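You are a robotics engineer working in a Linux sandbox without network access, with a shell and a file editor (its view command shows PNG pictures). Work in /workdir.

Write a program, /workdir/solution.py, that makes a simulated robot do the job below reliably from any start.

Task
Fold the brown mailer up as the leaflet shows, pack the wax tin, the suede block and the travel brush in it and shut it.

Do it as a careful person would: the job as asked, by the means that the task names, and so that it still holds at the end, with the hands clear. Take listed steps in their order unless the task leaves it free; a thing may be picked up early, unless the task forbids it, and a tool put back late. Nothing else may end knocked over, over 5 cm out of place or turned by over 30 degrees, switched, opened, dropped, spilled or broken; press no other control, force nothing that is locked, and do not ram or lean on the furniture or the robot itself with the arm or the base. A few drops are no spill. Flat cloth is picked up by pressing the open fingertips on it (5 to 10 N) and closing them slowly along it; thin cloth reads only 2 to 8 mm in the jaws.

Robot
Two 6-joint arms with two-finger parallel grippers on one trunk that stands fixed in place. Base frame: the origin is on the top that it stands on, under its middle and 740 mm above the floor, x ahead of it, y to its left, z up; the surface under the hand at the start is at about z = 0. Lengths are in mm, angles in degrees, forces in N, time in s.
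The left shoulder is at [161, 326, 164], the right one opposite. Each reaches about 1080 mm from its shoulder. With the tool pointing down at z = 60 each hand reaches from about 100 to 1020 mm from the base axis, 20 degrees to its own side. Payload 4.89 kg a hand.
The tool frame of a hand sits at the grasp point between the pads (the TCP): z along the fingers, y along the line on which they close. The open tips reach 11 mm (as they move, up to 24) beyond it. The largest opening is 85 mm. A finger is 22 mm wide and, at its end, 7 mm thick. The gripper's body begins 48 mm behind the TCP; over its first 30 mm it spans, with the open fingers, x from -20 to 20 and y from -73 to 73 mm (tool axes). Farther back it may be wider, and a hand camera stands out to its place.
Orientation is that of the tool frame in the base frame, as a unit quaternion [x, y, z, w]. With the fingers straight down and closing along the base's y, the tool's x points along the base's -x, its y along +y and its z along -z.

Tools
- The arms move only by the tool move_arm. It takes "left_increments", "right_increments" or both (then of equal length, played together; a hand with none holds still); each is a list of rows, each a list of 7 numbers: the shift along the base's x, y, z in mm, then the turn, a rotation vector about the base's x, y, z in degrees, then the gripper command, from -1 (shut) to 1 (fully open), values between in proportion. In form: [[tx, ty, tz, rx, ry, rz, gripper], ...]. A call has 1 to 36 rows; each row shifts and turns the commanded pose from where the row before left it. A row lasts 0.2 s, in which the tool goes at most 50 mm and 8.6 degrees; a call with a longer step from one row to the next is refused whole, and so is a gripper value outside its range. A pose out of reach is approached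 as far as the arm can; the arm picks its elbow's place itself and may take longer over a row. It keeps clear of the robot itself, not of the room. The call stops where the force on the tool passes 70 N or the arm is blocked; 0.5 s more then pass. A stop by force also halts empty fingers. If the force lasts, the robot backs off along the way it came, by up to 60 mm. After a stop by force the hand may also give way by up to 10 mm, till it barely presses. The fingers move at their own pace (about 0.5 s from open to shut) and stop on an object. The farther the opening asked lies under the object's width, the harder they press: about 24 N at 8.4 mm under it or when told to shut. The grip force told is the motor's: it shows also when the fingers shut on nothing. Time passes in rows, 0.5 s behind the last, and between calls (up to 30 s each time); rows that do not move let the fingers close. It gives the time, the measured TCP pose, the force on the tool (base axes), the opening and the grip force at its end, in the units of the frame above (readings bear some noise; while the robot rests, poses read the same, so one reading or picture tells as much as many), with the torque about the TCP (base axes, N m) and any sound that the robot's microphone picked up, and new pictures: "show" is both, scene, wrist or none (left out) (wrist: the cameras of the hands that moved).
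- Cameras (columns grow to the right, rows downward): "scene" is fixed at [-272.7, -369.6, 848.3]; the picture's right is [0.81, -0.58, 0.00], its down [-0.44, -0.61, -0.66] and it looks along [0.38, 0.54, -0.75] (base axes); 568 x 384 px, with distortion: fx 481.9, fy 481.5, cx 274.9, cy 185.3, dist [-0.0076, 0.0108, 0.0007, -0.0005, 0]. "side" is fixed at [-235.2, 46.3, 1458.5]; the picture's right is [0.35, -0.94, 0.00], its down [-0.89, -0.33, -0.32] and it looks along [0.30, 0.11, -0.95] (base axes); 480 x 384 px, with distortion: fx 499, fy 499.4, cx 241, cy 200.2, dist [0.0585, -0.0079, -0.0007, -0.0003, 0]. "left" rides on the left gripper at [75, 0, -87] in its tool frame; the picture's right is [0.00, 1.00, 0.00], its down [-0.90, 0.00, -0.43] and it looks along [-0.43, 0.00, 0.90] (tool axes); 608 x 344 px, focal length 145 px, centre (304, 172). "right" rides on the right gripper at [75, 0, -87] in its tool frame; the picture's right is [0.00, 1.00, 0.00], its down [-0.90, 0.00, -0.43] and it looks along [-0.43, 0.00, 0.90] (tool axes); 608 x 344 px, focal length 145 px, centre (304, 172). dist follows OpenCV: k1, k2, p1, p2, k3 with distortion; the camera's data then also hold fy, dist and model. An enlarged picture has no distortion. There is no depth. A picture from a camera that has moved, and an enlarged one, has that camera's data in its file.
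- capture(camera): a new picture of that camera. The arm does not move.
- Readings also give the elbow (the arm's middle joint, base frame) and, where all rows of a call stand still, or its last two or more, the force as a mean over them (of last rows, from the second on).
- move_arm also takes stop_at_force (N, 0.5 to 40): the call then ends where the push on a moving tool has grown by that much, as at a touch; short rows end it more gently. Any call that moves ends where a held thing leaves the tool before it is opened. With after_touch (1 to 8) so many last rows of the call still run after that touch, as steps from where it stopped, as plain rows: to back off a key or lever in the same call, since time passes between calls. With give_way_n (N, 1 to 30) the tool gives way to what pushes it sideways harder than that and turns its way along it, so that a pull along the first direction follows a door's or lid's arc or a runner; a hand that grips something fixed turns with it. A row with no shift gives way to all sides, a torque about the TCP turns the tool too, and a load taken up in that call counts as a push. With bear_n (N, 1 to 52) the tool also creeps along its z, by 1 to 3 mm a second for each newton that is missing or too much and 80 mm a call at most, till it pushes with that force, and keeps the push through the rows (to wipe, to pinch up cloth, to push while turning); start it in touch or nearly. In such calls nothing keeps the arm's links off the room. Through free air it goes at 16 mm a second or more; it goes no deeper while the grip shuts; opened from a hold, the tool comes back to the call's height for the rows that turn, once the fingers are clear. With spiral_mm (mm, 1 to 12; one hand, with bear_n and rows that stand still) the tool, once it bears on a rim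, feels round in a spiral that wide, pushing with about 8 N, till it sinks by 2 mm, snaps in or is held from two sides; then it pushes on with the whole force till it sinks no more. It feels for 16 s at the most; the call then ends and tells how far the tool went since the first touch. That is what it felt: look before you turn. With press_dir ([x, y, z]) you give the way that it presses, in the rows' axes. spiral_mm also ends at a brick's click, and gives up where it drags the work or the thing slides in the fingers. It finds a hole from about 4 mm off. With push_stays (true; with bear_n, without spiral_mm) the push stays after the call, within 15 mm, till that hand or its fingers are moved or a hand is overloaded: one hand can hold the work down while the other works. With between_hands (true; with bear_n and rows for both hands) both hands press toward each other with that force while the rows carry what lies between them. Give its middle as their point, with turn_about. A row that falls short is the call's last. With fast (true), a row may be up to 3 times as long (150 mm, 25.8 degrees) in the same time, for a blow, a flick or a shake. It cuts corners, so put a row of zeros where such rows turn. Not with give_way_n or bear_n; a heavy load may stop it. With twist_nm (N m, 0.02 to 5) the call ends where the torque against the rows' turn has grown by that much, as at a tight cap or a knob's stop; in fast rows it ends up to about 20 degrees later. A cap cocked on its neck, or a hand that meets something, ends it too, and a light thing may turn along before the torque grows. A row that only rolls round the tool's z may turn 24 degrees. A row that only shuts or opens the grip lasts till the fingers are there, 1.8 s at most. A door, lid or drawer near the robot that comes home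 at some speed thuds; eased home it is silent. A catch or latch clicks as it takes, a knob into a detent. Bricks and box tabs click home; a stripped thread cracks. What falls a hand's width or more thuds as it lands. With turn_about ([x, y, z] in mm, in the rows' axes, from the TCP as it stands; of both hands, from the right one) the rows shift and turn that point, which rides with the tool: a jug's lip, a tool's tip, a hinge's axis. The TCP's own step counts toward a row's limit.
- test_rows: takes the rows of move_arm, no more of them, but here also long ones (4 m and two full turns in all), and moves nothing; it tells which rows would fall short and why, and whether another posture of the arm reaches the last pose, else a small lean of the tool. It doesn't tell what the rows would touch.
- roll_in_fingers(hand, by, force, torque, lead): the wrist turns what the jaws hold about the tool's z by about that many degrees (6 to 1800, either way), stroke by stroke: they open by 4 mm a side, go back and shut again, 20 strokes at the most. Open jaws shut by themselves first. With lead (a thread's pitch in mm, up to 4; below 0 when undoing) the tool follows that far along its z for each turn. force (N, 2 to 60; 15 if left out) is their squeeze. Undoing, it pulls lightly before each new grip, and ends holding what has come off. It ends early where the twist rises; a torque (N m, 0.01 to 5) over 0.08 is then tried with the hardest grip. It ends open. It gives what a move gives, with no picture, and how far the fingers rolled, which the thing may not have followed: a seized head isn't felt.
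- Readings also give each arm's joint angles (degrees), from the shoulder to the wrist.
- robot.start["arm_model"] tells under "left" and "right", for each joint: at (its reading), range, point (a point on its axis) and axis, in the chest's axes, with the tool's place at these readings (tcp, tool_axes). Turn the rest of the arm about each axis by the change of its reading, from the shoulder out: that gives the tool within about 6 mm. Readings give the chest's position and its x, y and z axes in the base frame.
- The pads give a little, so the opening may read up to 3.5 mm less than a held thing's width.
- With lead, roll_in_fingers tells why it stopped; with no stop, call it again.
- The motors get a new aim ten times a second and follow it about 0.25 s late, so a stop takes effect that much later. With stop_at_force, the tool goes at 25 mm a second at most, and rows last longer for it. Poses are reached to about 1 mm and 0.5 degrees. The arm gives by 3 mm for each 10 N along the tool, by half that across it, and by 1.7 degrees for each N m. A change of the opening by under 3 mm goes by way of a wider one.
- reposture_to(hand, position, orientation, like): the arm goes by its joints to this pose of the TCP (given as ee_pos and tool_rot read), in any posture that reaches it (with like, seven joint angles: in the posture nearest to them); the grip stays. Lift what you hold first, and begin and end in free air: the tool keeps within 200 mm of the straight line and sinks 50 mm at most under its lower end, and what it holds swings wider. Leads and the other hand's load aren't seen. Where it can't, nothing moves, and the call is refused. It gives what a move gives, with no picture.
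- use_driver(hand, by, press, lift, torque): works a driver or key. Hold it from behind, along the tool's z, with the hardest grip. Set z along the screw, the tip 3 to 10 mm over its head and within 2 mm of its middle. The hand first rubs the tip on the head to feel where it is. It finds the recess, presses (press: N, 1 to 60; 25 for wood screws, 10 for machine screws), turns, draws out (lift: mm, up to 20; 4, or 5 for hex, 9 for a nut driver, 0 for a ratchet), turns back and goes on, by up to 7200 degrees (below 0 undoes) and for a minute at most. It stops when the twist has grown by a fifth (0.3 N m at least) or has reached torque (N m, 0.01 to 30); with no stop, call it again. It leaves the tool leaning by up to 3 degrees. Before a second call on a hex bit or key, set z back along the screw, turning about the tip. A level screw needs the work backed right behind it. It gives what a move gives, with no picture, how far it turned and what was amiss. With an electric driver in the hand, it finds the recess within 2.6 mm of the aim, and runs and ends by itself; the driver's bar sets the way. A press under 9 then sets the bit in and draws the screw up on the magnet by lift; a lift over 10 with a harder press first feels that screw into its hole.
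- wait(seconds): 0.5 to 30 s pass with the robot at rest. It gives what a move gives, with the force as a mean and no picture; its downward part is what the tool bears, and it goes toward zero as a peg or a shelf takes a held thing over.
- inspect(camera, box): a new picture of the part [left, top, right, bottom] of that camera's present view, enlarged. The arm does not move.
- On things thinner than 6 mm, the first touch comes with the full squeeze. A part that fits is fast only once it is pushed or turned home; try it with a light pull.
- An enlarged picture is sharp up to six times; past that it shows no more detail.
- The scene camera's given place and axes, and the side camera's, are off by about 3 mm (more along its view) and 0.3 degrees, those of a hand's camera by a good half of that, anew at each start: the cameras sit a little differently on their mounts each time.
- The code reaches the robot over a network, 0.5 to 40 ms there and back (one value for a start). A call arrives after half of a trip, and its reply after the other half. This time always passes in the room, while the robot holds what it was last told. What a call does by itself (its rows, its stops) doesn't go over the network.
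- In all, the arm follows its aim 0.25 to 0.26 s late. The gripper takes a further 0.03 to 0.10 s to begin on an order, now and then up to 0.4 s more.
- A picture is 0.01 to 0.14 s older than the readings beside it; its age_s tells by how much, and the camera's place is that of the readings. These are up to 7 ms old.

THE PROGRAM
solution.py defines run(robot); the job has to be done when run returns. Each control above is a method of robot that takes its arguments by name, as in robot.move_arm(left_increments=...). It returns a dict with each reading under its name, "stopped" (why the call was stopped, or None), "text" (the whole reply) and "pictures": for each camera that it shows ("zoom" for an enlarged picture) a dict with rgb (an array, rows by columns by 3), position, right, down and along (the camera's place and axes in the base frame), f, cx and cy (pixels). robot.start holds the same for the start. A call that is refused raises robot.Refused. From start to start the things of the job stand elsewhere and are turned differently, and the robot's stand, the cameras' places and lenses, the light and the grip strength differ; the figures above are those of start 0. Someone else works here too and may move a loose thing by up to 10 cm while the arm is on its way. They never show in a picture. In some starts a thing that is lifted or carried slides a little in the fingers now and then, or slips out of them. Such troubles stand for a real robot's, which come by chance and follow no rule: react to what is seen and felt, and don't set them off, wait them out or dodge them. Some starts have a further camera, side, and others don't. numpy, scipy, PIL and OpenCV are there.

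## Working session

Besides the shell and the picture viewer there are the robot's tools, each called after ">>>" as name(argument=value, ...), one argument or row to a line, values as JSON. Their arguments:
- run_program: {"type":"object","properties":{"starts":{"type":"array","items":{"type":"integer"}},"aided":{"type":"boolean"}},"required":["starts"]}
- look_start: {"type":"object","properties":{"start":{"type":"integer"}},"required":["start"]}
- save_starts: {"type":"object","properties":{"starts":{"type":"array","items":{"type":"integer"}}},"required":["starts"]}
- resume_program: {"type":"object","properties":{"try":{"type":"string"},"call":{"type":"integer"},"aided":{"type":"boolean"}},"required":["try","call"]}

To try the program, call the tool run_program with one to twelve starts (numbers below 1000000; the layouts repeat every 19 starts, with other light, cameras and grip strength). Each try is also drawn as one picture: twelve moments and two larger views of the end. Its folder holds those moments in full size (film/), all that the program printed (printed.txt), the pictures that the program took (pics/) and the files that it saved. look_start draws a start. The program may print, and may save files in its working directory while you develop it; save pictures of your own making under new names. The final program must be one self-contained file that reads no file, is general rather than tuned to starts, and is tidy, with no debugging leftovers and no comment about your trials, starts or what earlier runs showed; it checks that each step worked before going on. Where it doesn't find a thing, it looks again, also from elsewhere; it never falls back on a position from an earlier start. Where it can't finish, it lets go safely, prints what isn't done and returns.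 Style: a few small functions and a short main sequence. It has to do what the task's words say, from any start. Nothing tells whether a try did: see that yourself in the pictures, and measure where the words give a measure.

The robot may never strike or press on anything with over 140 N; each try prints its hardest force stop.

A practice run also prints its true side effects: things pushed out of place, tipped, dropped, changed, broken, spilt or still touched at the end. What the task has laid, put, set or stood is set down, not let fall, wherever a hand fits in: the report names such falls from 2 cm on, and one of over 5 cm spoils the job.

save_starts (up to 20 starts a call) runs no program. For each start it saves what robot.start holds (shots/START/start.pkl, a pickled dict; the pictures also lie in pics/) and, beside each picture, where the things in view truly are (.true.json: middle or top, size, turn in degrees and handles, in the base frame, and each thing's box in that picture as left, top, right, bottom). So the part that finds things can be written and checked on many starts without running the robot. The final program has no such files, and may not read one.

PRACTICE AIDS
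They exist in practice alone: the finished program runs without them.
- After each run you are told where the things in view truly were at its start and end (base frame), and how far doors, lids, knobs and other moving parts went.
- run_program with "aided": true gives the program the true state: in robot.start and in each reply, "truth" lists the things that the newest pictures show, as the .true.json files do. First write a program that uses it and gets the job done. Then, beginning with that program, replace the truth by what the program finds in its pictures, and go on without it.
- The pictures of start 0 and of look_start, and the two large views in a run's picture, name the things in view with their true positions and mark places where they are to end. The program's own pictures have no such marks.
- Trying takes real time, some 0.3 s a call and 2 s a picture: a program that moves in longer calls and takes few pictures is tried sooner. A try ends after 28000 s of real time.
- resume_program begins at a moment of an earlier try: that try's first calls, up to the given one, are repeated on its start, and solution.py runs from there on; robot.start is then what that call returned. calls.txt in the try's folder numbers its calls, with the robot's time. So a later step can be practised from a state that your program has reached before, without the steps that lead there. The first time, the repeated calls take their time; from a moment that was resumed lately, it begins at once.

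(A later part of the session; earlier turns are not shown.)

```bash
cd /workdir && cat src/c_fold.py src/d_pack.py
```

```text
# ---- Folding the tray ----

HINGE_X, HINGE_Y, WALL, LID, RIM_X = 83.3, 48.7, 61.7, 94.9, 83.5
FINGER = 11.0
TIP_CORNERS = [(x, y, 0) for x in (-FINGER, FINGER) for y in (-7, 7)]

# A flap that is lifted off the table: its crease's name, a point on that crease, the way to its edge and how far that is.
Flap = namedtuple("Flap", "crease hinge out length")
TUCK_FLAP = Flap("tuck", vec(30, HINGE_Y + WALL + LID), vec(0, 1), 56.2)
FRONT_FLAP = Flap("front", vec(-30, -HINGE_Y), vec(0, -1), 61.3)
UPRIGHT = {"back": 82, "front": 89}


def outward(hand):
    return 90 - 90 * hand


def lookout(hand):
    """From here that hand's camera sees the whole mailer."""
    return Way(vec(160 * hand, 80, 215), down(-90), 0)


def look_out(arms):
    for hand in sorted(HANDS, key=lambda h: arms.at(h).tip[2]):
        arms.go(hand, *route(arms, hand, lookout(hand), 215))


def lowest(turn):
    """How far a corner of the shut fingertips lies under their middle."""
    return -min(turn.apply(TIP_CORNERS)[:, 2])


def bearing_on(point, turn):
    """The waypoint at which the shut fingertips touch that point with their lowest corner or edge."""
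    corners = turn.apply(TIP_CORNERS)
    return Way(point - corners[corners[:, 2] < 0.3 - lowest(turn)].mean(axis=0), turn, 0)


def press(arms, hand, xy, turn, newtons=32.0):
    """Pins the card under the shut fingertips."""
    level = CARD + lowest(turn)
    arms.go(hand, Way(vec(*xy, level + 9), turn, 0))
    arms.trust_reading(hand)
    arms.go(hand, Way(vec(*xy, level + 4), turn), Way(vec(*xy, level - 1), pace=2.5), Way(vec(*xy, level - newtons / 3), pace=5))
    bear(arms, hand, newtons)


def bear(arms, hand, newtons):
    """Brings a pressing hand to that force."""
    for _ in range(3):
        missing = newtons - arms.force(hand)[2]
        if abs(missing) < 5:
            return
        arms.go(hand, above(arms.at(hand), -missing / 3, pace=4))


def swing(flap, radius, angles, back, up, pace):
    """Fingertip waypoints round a crease that lies on the table."""
    return [Way(vec(*(flap.hinge + flap.out * (radius * unit(a)[0] + back)), up + radius * unit(a)[1]), pace=pace) for a in angles]


def beside(flap, height, turn=None, pace=45):
    return Way(vec(*(flap.hinge + flap.out * (flap.length + FINGER + 5)), height), turn, 0, pace)


def catch_edge(arms, hand, flap, turn, deeper):
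    """Pushes the fingers' side against a flat flap's edge, and swings it up."""
    level, hold, out = lowest(turn), arms.force(-hand)[2], vec(*flap.out, 0)
    # Friction digs the tips in when they slide away from the shoulder, and lifts them the other way.
    away, across = vec(*arms.stretch_way(hand), 0), vec(out[1], -out[0], 0)
    low = level - 1.2 - 2 * out @ away - deeper
    start = beside(flap, low).tip + across * np.sign(across @ away) * np.clip(4 - 12 * out @ away, 0, 10)
    arms.go(hand, Way(vec(*start[:2], level + 4), turn, pace=25))
    arms.trust_reading(hand)
    arms.go(hand, Way(start, turn, pace=2))
    arms.go(hand, Way(beside(flap, low).tip - (9 + deeper) * out, pace=3))
    edge = (arms.felt(hand).tip[:2] - flap.hinge) @ flap.out - flap.length
    bear(arms, -hand, hold)
    arms.go(hand, *swing(flap, flap.length - 4, (0, 3, 7, 12), edge, low + 0.6, 4), *pause(0.4),
            *swing(flap, flap.length - 3.5, range(18, 61, 7), edge, level - 0.8, 8))


def lift_flap(arms, eyes, hand, flap, turn):
    """While the other hand pins the card, creases a flap until its edge stays off the table."""
    depths = [0, 0.6, 0, 1.2, 1.8]
    arms.go(hand, beside(flap, 0.75 * flap.length, turn))
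    while eyes.follow({flap.crease: max(24, eyes.shape[flap.crease])})[flap.crease] < 12:
        if not depths:
            raise Failed(f"the {flap.crease} flap would not lift")
        catch_edge(arms, hand, flap, turn, depths.pop(0))
        arms.go(hand, beside(flap, 0.75 * flap.length, turn))
    arms.trust_reading(hand)


def get_under(flap):
    """Waypoints that take the fingertips under a creased flap and begin to raise it."""
    return [beside(flap, 3, pace=25), *swing(flap, flap.length, range(18, 44, 5), FINGER - 2.5, 3 - flap.length * unit(18)[1], 8)]


def pinch(flap, angle, **rest):
    """The grip on a flap that stands at that angle."""
    tip = vec(*(flap.hinge + flap.out * 28 * unit(angle)[0]), CARD / 2 + 28 * unit(angle)[1])
    return Way(tip, spin(z=bearing(flap.out) - 90) * down(0, 0, 90 - angle), **rest)


def on_flap(flap, out, z, turn=None, pace=45):
    return Way(vec(*(flap.hinge + out * flap.out), z), turn, pace=pace)


def plan_grab(arms, flap, obstacles):
    """The right hand's turn for lifting a flap, and a pose for the left one that pins the card behind it."""
    turns = [down(bearing(flap.out), -lean * flap.out[1]) for lean in (0, 6, 12)]
    turn = roomiest(turns, lambda turn: min(room(1, arms.to_base(way), obstacles) for way in (beside(flap, 3, turn), on_flap(flap, 6, 25, turn))), 10)
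    ways = (standing_by(arms, 1), beside(flap, 60, turn), on_flap(flap, 6, 25, turn), pinch(flap, 58))
    right = [part for way in ways for part in arm_shape(1, arms.to_base(way))[:3]]
    leans = sorted(((x, y) for x in range(-24, 25, 12) for y in range(-24, 25, 12)), key=np.linalg.norm)
    pins = (bearing_on(on_flap(flap, -behind, CARD).tip + (aside, 0, 0), down(camera, *lean))
            for aside in (-10, 25, -35, 55) for lean in leans for behind in (66, 78) for camera in range(0, 360, 45))
    obstacles = np.vstack([obstacles, *right])
    return turn, roomiest(pins, lambda way: min(room(-1, arms.to_base(above(way, z)), obstacles) for z in (0, 50)), 16)


def check_pinch(arms):
    if not 1 < arms.read(1, "opening") < 4:
        raise Failed("the flap is not in the jaws")


def close_on(arms, grip):
    arms.trust_reading(1)
    arms.go(1, grip._replace(pace=15), Way(None, opening=0), *pause(0.4))
    check_pinch(arms)


def grab_flap(arms, eyes, flap):
    """The left hand pins the blank while the right one bends a flap up and pinches it."""
    planned, (turn, pin), grip = eyes.pose(), plan_grab(arms, flap, eyes.obstacles()), pinch(flap, 58, opening=34)
    if min(room(hand, arms.to_base(way), eyes.obstacles()) for hand, way in ((-1, pin), (1, along(grip, -42)))) < -8:
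        raise Failed("the hands have no room at the blank")
    stand_by(arms, 1)
    arms.go(-1, *route(arms, -1, above(pin, 45), 70))
    arms.go(1, *route(arms, 1, beside(flap, 60, turn), 90))
    eyes.follow()
    if eyes.off(planned) > 15 or not eyes.recognised:
        raise Failed("the blank has been moved")
    press(arms, -1, pin.tip[:2], pin.turn)
    lift_flap(arms, eyes, 1, flap, turn)
    arms.go(1, *get_under(flap), on_flap(flap, 6, 25, pace=10), *pause(0.4), on_flap(flap, 57, 35, pace=25), on_flap(flap, 65, 70), along(grip, -42))
    close_on(arms, grip)
    eyes.shape[flap.crease] = 58
    arms.go(-1, above(pin, 40))
    stand_by(arms, -1)


def chain(wall, lid, hand_angle, slack):
    """The pinch on the tuck flap that gives the back wall and the lid's crease these angles."""
    y, z = vec(HINGE_Y, 0) + WALL * unit(wall) + (LID + slack) * unit(wall + lid)
    return above(pinch(TUCK_FLAP._replace(hinge=vec(TUCK_FLAP.hinge[0], y)), hand_angle, pace=22), z)


def chain_angles(shape):
    return shape["back"], shape["lid"], np.clip(shape["back"] + shape["lid"] + shape["tuck"], 58, 110), 0


def grab_raised_tuck(arms, eyes):
    """Pinches the tuck flap where a creased back wall holds it up."""
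    stand_by(arms, -1)
    arms.go(1, *route(arms, 1, along(chain(*chain_angles(eyes.shape)), -55, opening=70), 260))
    eyes.follow({k: eyes.shape[k] for k in ("back", "lid", "tuck")})
    close_on(arms, along(chain(*chain_angles(eyes.shape)), tip_reach(70) - tip_reach(0), opening=70))


def lead(arms, start, leg, seconds, slipped=0):
    """Leads the pinched tuck flap through these angles and holds it. A straight chain is then drawn taut, in case the pinch has slipped."""
    arms.go(1, *(along(chain(*angles), -slipped) for a, b in zip([start, *leg], leg) for angles in np.linspace(a, b, 5)[1:]), *pause(seconds))
    while leg[-1][1] == 0 and slipped < 6 and -arms.force(1)[1:] @ unit(leg[-1][0]) < 2:
        slipped += 2
        arms.go(1, along(chain(*leg[-1]), -slipped))
    return slipped


def release_tuck(arms, start, last, slipped):
    lead(arms, start, [last], 0.4, slipped)
    arms.go(1, Way(None, opening=40), along(arms.at(1), -45, opening=40))


def bend_lid_back(arms, eyes):
    """Reaches under the lid and pushes the back wall over, so that the left hand stops the lid and bends it back."""
    wall, behind = Flap("back", vec(30, HINGE_Y), vec(0, 1), WALL), lambda y, z, lean, pace=45: Way(vec(30, y, z), down(0, 0, lean), 0, pace)
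    arms.go(1, behind(255, 200, 10), behind(255, 20, 15), behind(228, 16, 30, 15), behind(200, 16, 42, 15), behind(103, 17, 44, 15),
            *swing(wall, 45, range(35, 141, 15), 9, 0, 12), *pause(4))
    arms.go(1, *swing(wall, 45, (100, 70, 40), 12, 0, 25), behind(190, 35, 40, 25), behind(225, 45, 20), behind(225, 215, 10), Way(vec(120, 0, 215)))
    let_go(arms)
    eyes.look_over({"back": 68, "lid": -8, "tuck": 20})


def lead_over(arms, eyes):
    """Leads the pinched tuck flap so that the back wall is creased well past square and the lid stays leaning back, and tells whether that went.
    Pushed together near the table, a chain whose back wall has been up once buckles upward; one with its lid creased forward jams."""
    up, low = [(25, 0, 65, 4), (60, 0, 85, 5), (107, 0, 120, 5.5)], [(60, 0, 80, 3), (12, 0, 51, 2)]
    pushed, over = [(30, -30, 51, 0), (37, -42, 51, 0), (45, -54, 51, 0)], [(110, -70, 75, 0), (153, -80, 90, 0)]
    turn, last, slipped = down(-90, -17, -15), chain_angles(eyes.shape), 0
    arms.go(-1, *route(arms, -1, Way(vec(0, -24, 50), turn, 0), 200))
    eyes.follow()
    press(arms, -1, (0, -24), turn, 38)
    for leg, seconds in ((up, 3), (low, 0.4), (pushed, 0.6)):
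        check_pinch(arms)
        slipped, last = lead(arms, last, leg, seconds, slipped), leg[-1]
    if arms.force(1)[1] > 8:
        release_tuck(arms, last, (40, -10, 75, 0), slipped)
        return False
    check_pinch(arms)
    lead(arms, last, over, 7, slipped)
    release_tuck(arms, over[-1], (90, -40, 90, 0), slipped)
    return True


def fold_back_wall(arms, eyes):
    for _ in range(3):
        fetch_blank(arms, eyes)
        if lead_over(arms, eyes):
            arms.go(1, Way(vec(120, 0, 190), opening=0))
            arms.go(-1, Way(vec(0, -24, 20)))
            return
        bend_lid_back(arms, eyes)
    raise GivenUp("the lid keeps bending the wrong way")


def fold_front_wall(arms, eyes):
    flap, pushed = (FRONT_FLAP._replace(hinge=vec(x, -HINGE_Y)) for x in (54, 66))
    arms.go(-1, Way(vec(-30, 20, min(85, arms.at(-1).tip[2]))))
    press(arms, -1, (-30, 28), down(-90, -18, -3), 38)
    arms.go(1, Way(vec(120, 0, 190), None, 0), Way(vec(60, -110, 90), down(-90)))
    lift_flap(arms, eyes, 1, flap, down(-90))
    arms.go(1, *get_under(flap), *swing(pushed, 45, range(45, 136, 15), FINGER, CARD, 12))
    arms.trust_reading(1)
    arms.go(1, *swing(pushed, 45, (143, 151), FINGER, CARD, 12), *pause(7), *swing(pushed, 45, (120, 90, 70), 16, 5, 25), Way(vec(66, -95, 90)))
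    arms.go(-1, Way(vec(-45, 15, 85)))


def pin_floor(arms, hand):
    """Pins the floor on that hand's side, from above the walls."""
    turn = down(outward(hand), 14 * hand)
    arms.go(hand, Way(vec(60 * hand, 0, 85), turn, 0))
    press(arms, hand, (42 * hand, 0), turn, 25)


def hold_floor(arms, hand):
    if arms.force(hand)[2] < 15 or np.linalg.norm(arms.at(hand).tip[:2] - (42 * hand, 0)) > 12:
        rise(arms, 85, *HANDS)
        pin_floor(arms, hand)


def sweep_ear(arms, hand, end):
    """Sweeps a front (-1) or back (1) ear nearly flat onto its wall, so that it springs back to square."""
    def way(out, into, z, lean_out, lean_y, swivel=0, pace=14):
        turn = down(-90 + hand * swivel, hand * lean_out, lean_y)
        return Way(vec(hand * (HINGE_X + out), end * (HINGE_Y - into), z), turn, 0, pace)

    if end > 0:
        start = [way(66, 10, 85, 6, 0, 90, 45), way(66, -34, 14, 14, 8, 90, 30), way(33, -33, 12, 32, 10, 90, 25)]
        sweep = [way(30, 14, 12, 26, 10, 90), way(16, 29, 33, 16, 0, 45)]
    else:
        start = [way(66, -10, 85, 0, -6, 0, 45), way(64, -41, 12, 0, -6, 0, 30), way(32, -40, 10, 0, -10, 0, 25)]
        sweep = [way(29, 11, 10, 9, -11, 20), way(15, 29, 33, 12, 4)]
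    sweep += [way(-8, 32, 33, 10, 2 - 8 * end), way(-19, 26, 27, 5, -16 * end)]
    hold_floor(arms, -hand)
    arms.go(hand, *start)
    arms.trust_reading(hand)
    arms.go(hand, *sweep, way(-26, 21, 12, 4, -16 * end, 0, 8), way(-27, 16, 12, 4, -16 * end, 0, 4), *pause(2.4),
            *sweep[:1:-1], way(16, 30, 33, 12, 4), way(30, 36, 85, 8, 0, 0, 45))


def fold_ear(arms, eyes, hand, end):
    """An ear that jams is not creased but pushes the tray along; then it is swept again."""
    wall, leaning = ("front", 78) if end < 0 else ("back", 69)
    for _ in range(3):
        before = eyes.pose()
        sweep_ear(arms, hand, end)
        eyes.shape[f"{HANDS[hand]} {wall} ear"] = 90
        eyes.follow({wall: leaning})
        if eyes.off(before) < 13:
            return
        recentre(arms, eyes)


def fold_ears(arms, eyes, hand):
    """Folds in the ears on that hand's side, and then pins the floor there, from where its camera sees them."""
    for end, wall in ((-1, "front"), (1, "back")):
        if eyes.shape[f"{HANDS[hand]} {wall} ear"] < 70:
            fold_ear(arms, eyes, hand, end)
    hold_floor(arms, hand)


def right_walls(arms, eyes):
    """Nudges both long walls upright again, or their ears would stand too high for the side walls."""
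    front = lambda y, z, pace=45: Way(vec(58, y, z), down(-90), 0, pace)
    back = lambda y, z, pace=45: Way(vec(30, y, z), down(0, 8, 8), 0, pace)
    hold_floor(arms, -1)
    arms.go(1, front(-20, 85), front(-106, 85), front(-106, 34), front(-84, 42, 15), front(-58, 42, 10), *pause(1), front(-80, 42), front(-80, 90))
    arms.go(1, Way(vec(110, -30, 140)), Way(vec(120, 100, 200), down(0, 8, 8)), back(215, 200), back(215, 105), back(165, 112, 20),
            back(105, 145, 15), *pause(2.4), back(190, 125, 25), back(195, 215), Way(vec(130, 120, 215)), lookout(1))


def side_angles(hand):
    return {f"{HANDS[hand]} {part}": angle for part, angle in (("wall", 90), ("rim", 85), ("inner", 94))}


def lift_side(arms, eyes, hand):
    """Creases the inner wall up off the table, while the other hand pins the outer one."""
    turn, over = down(outward(hand), 0, 12), down(outward(-hand), -14 * hand, -4)
    rise(arms, 85, *HANDS)
    arms.move({hand: [Way(vec(230 * hand, 22, 85), turn, 0)], -hand: [*pause(0.6), Way(vec(122 * hand, -8, 85), over, 0)]})
    press(arms, -hand, (122 * hand, -8), over)
    lift_flap(arms, eyes, hand, Flap(f"{HANDS[hand]} inner", vec(150 * hand, 22), vec(hand, 0), 63.3), turn)


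def push_till_click(arms, hand, way, depths):
    """Presses down on a side wall step by step, giving way outward where the wall pushes the hand that way."""
    for depth in depths:
        way = way._replace(tip=way.tip + (hand * np.clip(0.25 * hand * arms.force(hand)[0] - 0.5, 0, 2), 0, 0))
        arms.go(hand, above(way, -depth, pace=3))
        if arms.clicked or arms.force(hand)[2] > 54:
            return


def draw_ear_down(arms, hand, end):
    """Pinches a front (-1) or back (1) ear and draws it down, which holds its wall upright."""
    grip = Way(vec(hand * HINGE_X, 25 * end, 22), down(-90), 30, 20)
    arms.go(hand, above(grip, 63, pace=45))
    arms.trust_reading(hand)
    arms.go(hand, grip, Way(None, opening=0), *pause(0.4), Way(grip.tip - (0, 4 * end, 12), pace=3))


def release_ear(arms, hand):
    arms.go(hand, Way(None, opening=30), *pause(0.6), level_with(arms.at(hand), 90)._replace(opening=30, pace=25))


def push_home(arms, hand, way, bare_ears):
    """Presses a rolled side wall down. If it rides on the ears of leaning walls, the other hand rights these by their other ears."""
    depths = (-6, 0, 5, 8, 10.5, 13, 15.5, 18)
    push_till_click(arms, hand, way, depths)
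    if not arms.clicked:
        arms.go(hand, above(way, 7, opening=12, pace=5))
    if bare_ears and not arms.clicked:
        rise(arms, 85, -hand)
        draw_ear_down(arms, -hand, -1)
        release_ear(arms, -hand)
        draw_ear_down(arms, -hand, 1)
        push_till_click(arms, hand, way, depths)
        arms.go(hand, above(way, -2, pace=5))
        release_ear(arms, -hand)
        pin_floor(arms, -hand)


def roll_side(arms, hand, bare_ears):
    """Raises a side wall, rolls its inner wall over and down, and presses it with the palm until the tabs click."""
    def fork(x, z, lean, opening, y, tilt=12, pace=15):
        middle = vec(x, z) + opening / 2 * unit(-lean)
        return Way(vec(hand * middle[0], y, middle[1]), down(-90, hand * lean, tilt), opening, pace)

    path = ((212, 8, 12, 0, 28), (175, 38, 18, 0, 20), (135, 66, 26, 0, 10), (100, 84, 34, 50, 0, 14), (72, 84, 40, 50, 0, 14),
            (50, 76, 40, 50, 0, 14), (46, 63, 25, 46, 0), (53, 38, 10, 35, 10, 0), (60, 30, 2, 30, 22, -22), (81, 24, 0, 4.5, 29, -39))
    arms.go(hand, fork(232, 85, 12, 0, 28, pace=45))
    hold_floor(arms, -hand)
    arms.go(hand, fork(232, 45, 12, 0, 28, pace=45), fork(228, 6, 12, 0, 28, pace=25))
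    arms.go(hand, *(fork(*p) for p in path))
    push_home(arms, hand, fork(81, 11, 0, 4.5, 29, -39), bare_ears)
    arms.go(hand, fork(81, 16, 0, 4.5, 29, -39), fork(74, 19, 0, 20, 29, -39), *pause(0.8), fork(74, 27, 0, 20, 29, -36),
            fork(74, 85, 0, 20, 0, 0, 45), Way(vec(130 * hand, 0, 130)))


def press_tabs(arms, hand):
    """Presses on the inner wall's top edge with the shut fingertips."""
    rise(arms, 85, -hand)
    arms.go(-hand, Way(vec(-150 * hand, 0, 130), None, 0))
    for y in (0, -20, 20):
        touch = Way(vec(hand * (RIM_X - 3), y, WALL + 2), down(-90, -10 * hand), 0)
        arms.go(hand, above(touch, 25), above(touch, 6, pace=10))
        push_till_click(arms, hand, touch, np.arange(3, 22, 3))
        arms.go(hand, above(touch, 25, pace=10))
        if arms.clicked:
            return
    raise Failed("a side wall's tabs did not click home")


def fold_side(arms, eyes, hand):
    wall, other = (f"{HANDS[h]} wall" for h in (hand, -hand))
    if eyes.shape[wall] < 15:
        eyes.shape.update(dict.fromkeys(side_angles(hand), 0))
        lift_side(arms, eyes, hand)
    elif eyes.shape[other] < 15:
        right_walls(arms, eyes)
        eyes.follow(UPRIGHT)
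    before, arms.clicked = eyes.pose(), False
    roll_side(arms, hand, eyes.shape[other] < 15)
    if not arms.clicked and eyes.follow(side_angles(hand))[wall] > 80 and eyes.recognised and eyes.off(before) < 13:
        press_tabs(arms, hand)


# ---- Moving and packing the items ----

Grasp = namedtuple("Grasp", "hand way width lean")
SKIM = 16


def grasp_way(item, pose, width, lean):
    """The hand as it holds an item on the table, its jaws closing along the pose's yaw. Leaning, it grips as deep as it can."""
    height = 1.5 + FINGER * abs(unit(lean)[1]) if lean else item.size[2] - 12
    return opened(Way(vec(*pose[:2], height), spin(z=pose[2]) * down(-90, 0, lean), width - 10), 0)


def grasps(item, pose, lean, crosswise):
    hand, round_one = (1 if pose[1] < 0 else -1), item.size[0] == item.size[1]
    return [Grasp(hand, grasp_way(item, pose + (0, 0, twist), item.size[across], lean), item.size[across], lean)
            for across in crosswise for twist in range(90 * across, 360, 30 if round_one else 180)]


def opened(way, opening):
    """The same pose of the hand with its jaws opened, which draws the fingertips back."""
    return along(way, tip_reach(opening) - tip_reach(way.opening), opening=opening)


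def held_pose(item, grasp, way):
    """Where an item lies when the hand that holds it stands at that waypoint."""
    return vec(*way.tip[:2], bearing(way.turn.apply([0, 1, 0])) + 90 * (grasp.width != item.size[0]))


def grasp_room(grasp, obstacles):
    jaws, fingers = grasp.way.turn.apply([[0, grasp.width / 2 + 16, 0], [0, 0, 40]])
    tips = balls(*((grasp.way.tip + side * jaws, grasp.way.tip + side * jaws - fingers, 8) for side in (-1, 1)))
    return min(gap(tips, obstacles) + 15, gap(tips, arm_shape(grasp.hand, grasp.way)[0]) - 36,
               *(room(grasp.hand, above(grasp.way, z), obstacles) for z in (0, 70)))


def holds(arms, hand):
    return arms.read(hand, "opening") > 11


def pick(arms, eyes, name, grasp):
    """Looks at an item twice from just above, and lifts it if it lies still and the grasp suits it. Tells whether it is in the jaws."""
    hand, expected, obstacles = grasp.hand, eyes.items[name], eyes.obstacles(name)
    stand_by(arms, -hand)
    arms.go(hand, *route(arms, hand, arms.from_base(above(opened(grasp.way, 85), 50)), 190))
    if not eyes.relocate(name, eyes.picture(hand), expected):
        return False
    shift, turn = eyes.items[name][:2] - expected[:2], wrap(eyes.items[name][2] - expected[2], 180)
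    way = grasp.way._replace(tip=grasp.way.tip + (*shift, 0), turn=spin(z=turn) * grasp.way.turn)
    if np.linalg.norm(shift) > 18 or abs(turn) > 18 or grasp_room(grasp._replace(way=way), obstacles) < min(8, grasp_room(grasp, obstacles) - 4):
        return False
    way, wide = arms.from_base(way), grasp.width + (8 if in_box(eyes, name) else 26)
    arms.go(hand, above(opened(way, wide), 28))
    again = eyes.close_look(name, eyes.picture(hand), eyes.items[name])
    if again is not None and np.linalg.norm((again - eyes.items[name])[:2]) > 10:
        eyes.items[name] = again
        return False
    arms.trust_reading(hand)
    arms.go(hand, opened(way, wide)._replace(pace=10), *pause(0.4), Way(None, opening=0), *pause(0.4))
    if arms.read(hand, "opening") > grasp.width + 7:
        raise Failed(f"the jaws do not close on the {name}")
    arms.go(hand, above(way, SKIM, pace=8))
    return holds(arms, hand)


def lower(arms, hand, goal):
    """Lowers a held item until it touches. If it lands high up, on a wall, it is tried nearer to the mailer's middle."""
    hover = arms.at(hand).tip[2]
    for nudge in (0, 8, 16):
        way = goal._replace(tip=goal.tip - vec(*nudge * unit(bearing(goal.tip)), 0))
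        arms.trust_reading(hand)
        arms.go(hand, level_with(way, hover - 2))
        arms.go(hand, above(way, -7, pace=4.5), stop_at_force=4)
        if arms.at(hand).tip[2] < way.tip[2] + 28 or not holds(arms, hand):
            return way
        arms.go(hand, level_with(way, hover))
    raise Failed("something is in the way")


def set_down(arms, eyes, name, grasp, goal):
    """Carries the held item low over a place, sets it down there and sees where it lies; it may have been lost on the way."""
    hand, item = grasp.hand, ITEMS[name]
    arms.go(hand, *route(arms, hand, goal, 90, eyes.obstacles(name), goal.tip[2] + SKIM))
    goal = lower(arms, hand, goal) if holds(arms, hand) else goal
    if not holds(arms, hand):
        return eyes.search(name)
    free, place = arms.read(hand, "opening") + 8.5, arms.to_base(goal)
    arms.go(hand, Way(None, opening=free), *pause(0.4), above(opened(goal, free), 75, pace=25))
    pictures = [eyes.picture(h) for h in (hand, -hand)]
    eyes.follow(pictures=pictures)
    eyes.items[name] = held_pose(item, grasp, place)
    with suppress(GivenUp):
        eyes.relocate(name, pictures[0], place.tip)


def transfer(arms, eyes, name, grasp, place):
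    """Tries once to bring an item to a place. If the arm gets stuck, later plans shun that grasp."""
    try:
        if pick(arms, eyes, name, grasp):
            set_down(arms, eyes, name, grasp, arms.from_base(place))
    except Failed:
        eyes.shunned.append(grasp.way.turn)
        let_go(arms)
        with suppress(Failed):
            stand_by(arms, grasp.hand)


def handle(arms, eyes, name, plan):
    """Moves an item for as long as plan(eyes, name) gives a grasp and a place for it."""
    for _ in range(10):
        move = plan(eyes, name)
        if move is None:
            eyes.shunned.clear()
            return
        transfer(arms, eyes, name, *move)
    raise GivenUp(f"the {name} could not be moved")


def best_grasp(eyes, name, pose, lean, crosswise):
    """The room at the roomiest grasp with that lean, and that grasp."""
    def room_of(grasp):
        return min(grasp_room(grasp, obstacles), 45) - 100 * any((grasp.way.turn * turn.inv()).magnitude() < 0.6 for turn in eyes.shunned)

    obstacles = eyes.obstacles(name)
    return max(((room_of(grasp), grasp) for grasp in grasps(ITEMS[name], pose, lean, crosswise)), key=lambda pair: pair[0])


def free_spots(eyes, name, hand, taken):
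    """Places for an item on that hand's side and outside the taken part of the table, the handiest first."""
    table = eyes.table
    free = (table.clearance(taken) > ITEMS[name].size[0] / 2 + 8) & (table.clearance(~table.bare) > 42) & eyes.apart(name, table, 100)
    spots = [xy for xy in table.xy[::4, ::4][free[::4, ::4]] if 100 < xy[0] < 480 and hand * xy[1] < 0]
    return sorted(spots, key=lambda xy: np.linalg.norm(xy - (300, -230 * hand)) + 2 * max(0, 305 - np.linalg.norm(xy - pan_axis(hand))))[:40]


def setting_aside(eyes, name, taken):
    """A grasp of an item and a free place for it; if possible one from which it can go straight into the box."""
    def room_of(move):
        grasp, way = move
        space = grasp_room(grasp._replace(way=way), obstacles)
        return space if space < 12 else min(space, max(12, best_grasp(eyes, name, held_pose(item, grasp, way), item.lean, [item.across])[0]))

    item, obstacles = ITEMS[name], eyes.obstacles(name)
    # An item that is taken a little askew turns into line as the jaws close.
    picks = [best_grasp(eyes, name, eyes.items[name] + (0, 0, askew), lean, {item.across, True})
             for askew in (0, -15, 15) for lean in (0, -20, 20, -32, 32, -42, 42, -50, 50)]
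    picks = [grasp for space, grasp in picks if space >= min(20, max(pair[0] for pair in picks))]
    moves = [(grasp, grasp_way(item, (*xy, twist), grasp.width, grasp.lean))
             for xy in free_spots(eyes, name, picks[0].hand, taken) for grasp in picks[:3] for twist in range(0, 360, 45)]
    if not moves:
        raise GivenUp(f"there is no free place for the {name}")
    return roomiest(moves, room_of, 20)


def footprint(table, shapes, margin):
    """The part of the table that the mailer covers in these shapes, with room for the hands round it."""
    hulls = [cv2.convexHull(np.float32(np.vstack(folded(shape, CORNERS))[:, :2]))[:, 0] for shape in shapes]
    return table.clearance(table.marked(hulls)) <= margin


def clear_away(arms, eyes, taken):
    """Sets aside the items that lie on a part of the table."""
    def plan(eyes, name):
        if (taken & (eyes.table.distance(eyes.items[name]) < ITEMS[name].size[0] / 2 - 5)).any():
            return setting_aside(eyes, name, taken)

    for name in ITEMS:
        handle(arms, eyes, name, plan)


def in_box(eyes, name):
    return (np.abs(spin(z=-eyes.pose()[2]).apply(eyes.items[name] - eyes.pose())[:2]) < (86, 52)).all()


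def clear_of_flaps(eyes, name):
    """Whether an item in the box leaves room along the walls for the tuck flap and the wings."""
    x, y = placed(placed(ITEMS[name].outline, *eyes.items[name]) - eyes.pose()[:2], 0, 0, -eyes.pose()[2]).T
    return y.min() > -43 and np.abs(x).max() < 75


def place_in_box(eyes, item):
    xy = placed(np.array([item.place]), *eyes.pose())[0]
    return above(grasp_way(item, (*xy, eyes.pose()[2]), item.size[item.across], item.lean), CARD)


def packing(eyes, name):
    """The next move toward the box: straight in, or first to a place where the hand can take the item upright."""
    if in_box(eyes, name):
        return None
    item = ITEMS[name]
    space, grasp = best_grasp(eyes, name, eyes.items[name], item.lean, [item.across])
    return (grasp, place_in_box(eyes, item)) if space >= 10 else setting_aside(eyes, name, footprint(eyes.table, [eyes.shape], 30))


def repacking(eyes, name):
    """The move that takes an item up inside the box and puts it right."""
    item, place = ITEMS[name], place_in_box(eyes, ITEMS[name])
    grasp = min(grasps(item, eyes.items[name], item.lean, [item.across]), key=lambda g: (g.way.turn * place.turn.inv()).magnitude())
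    return grasp._replace(way=above(grasp.way, CARD)), place


def pack(arms, eyes):
    rise(arms, 130, *HANDS)
    for name in ITEMS:
        handle(arms, eyes, name, packing)
        for _ in range(2):
            if not clear_of_flaps(eyes, name):
                transfer(arms, eyes, name, *repacking(eyes, name))
                handle(arms, eyes, name, packing)
    look_out(arms)
    eyes.follow({k: eyes.shape[k] for k in ("back", "lid")})
```

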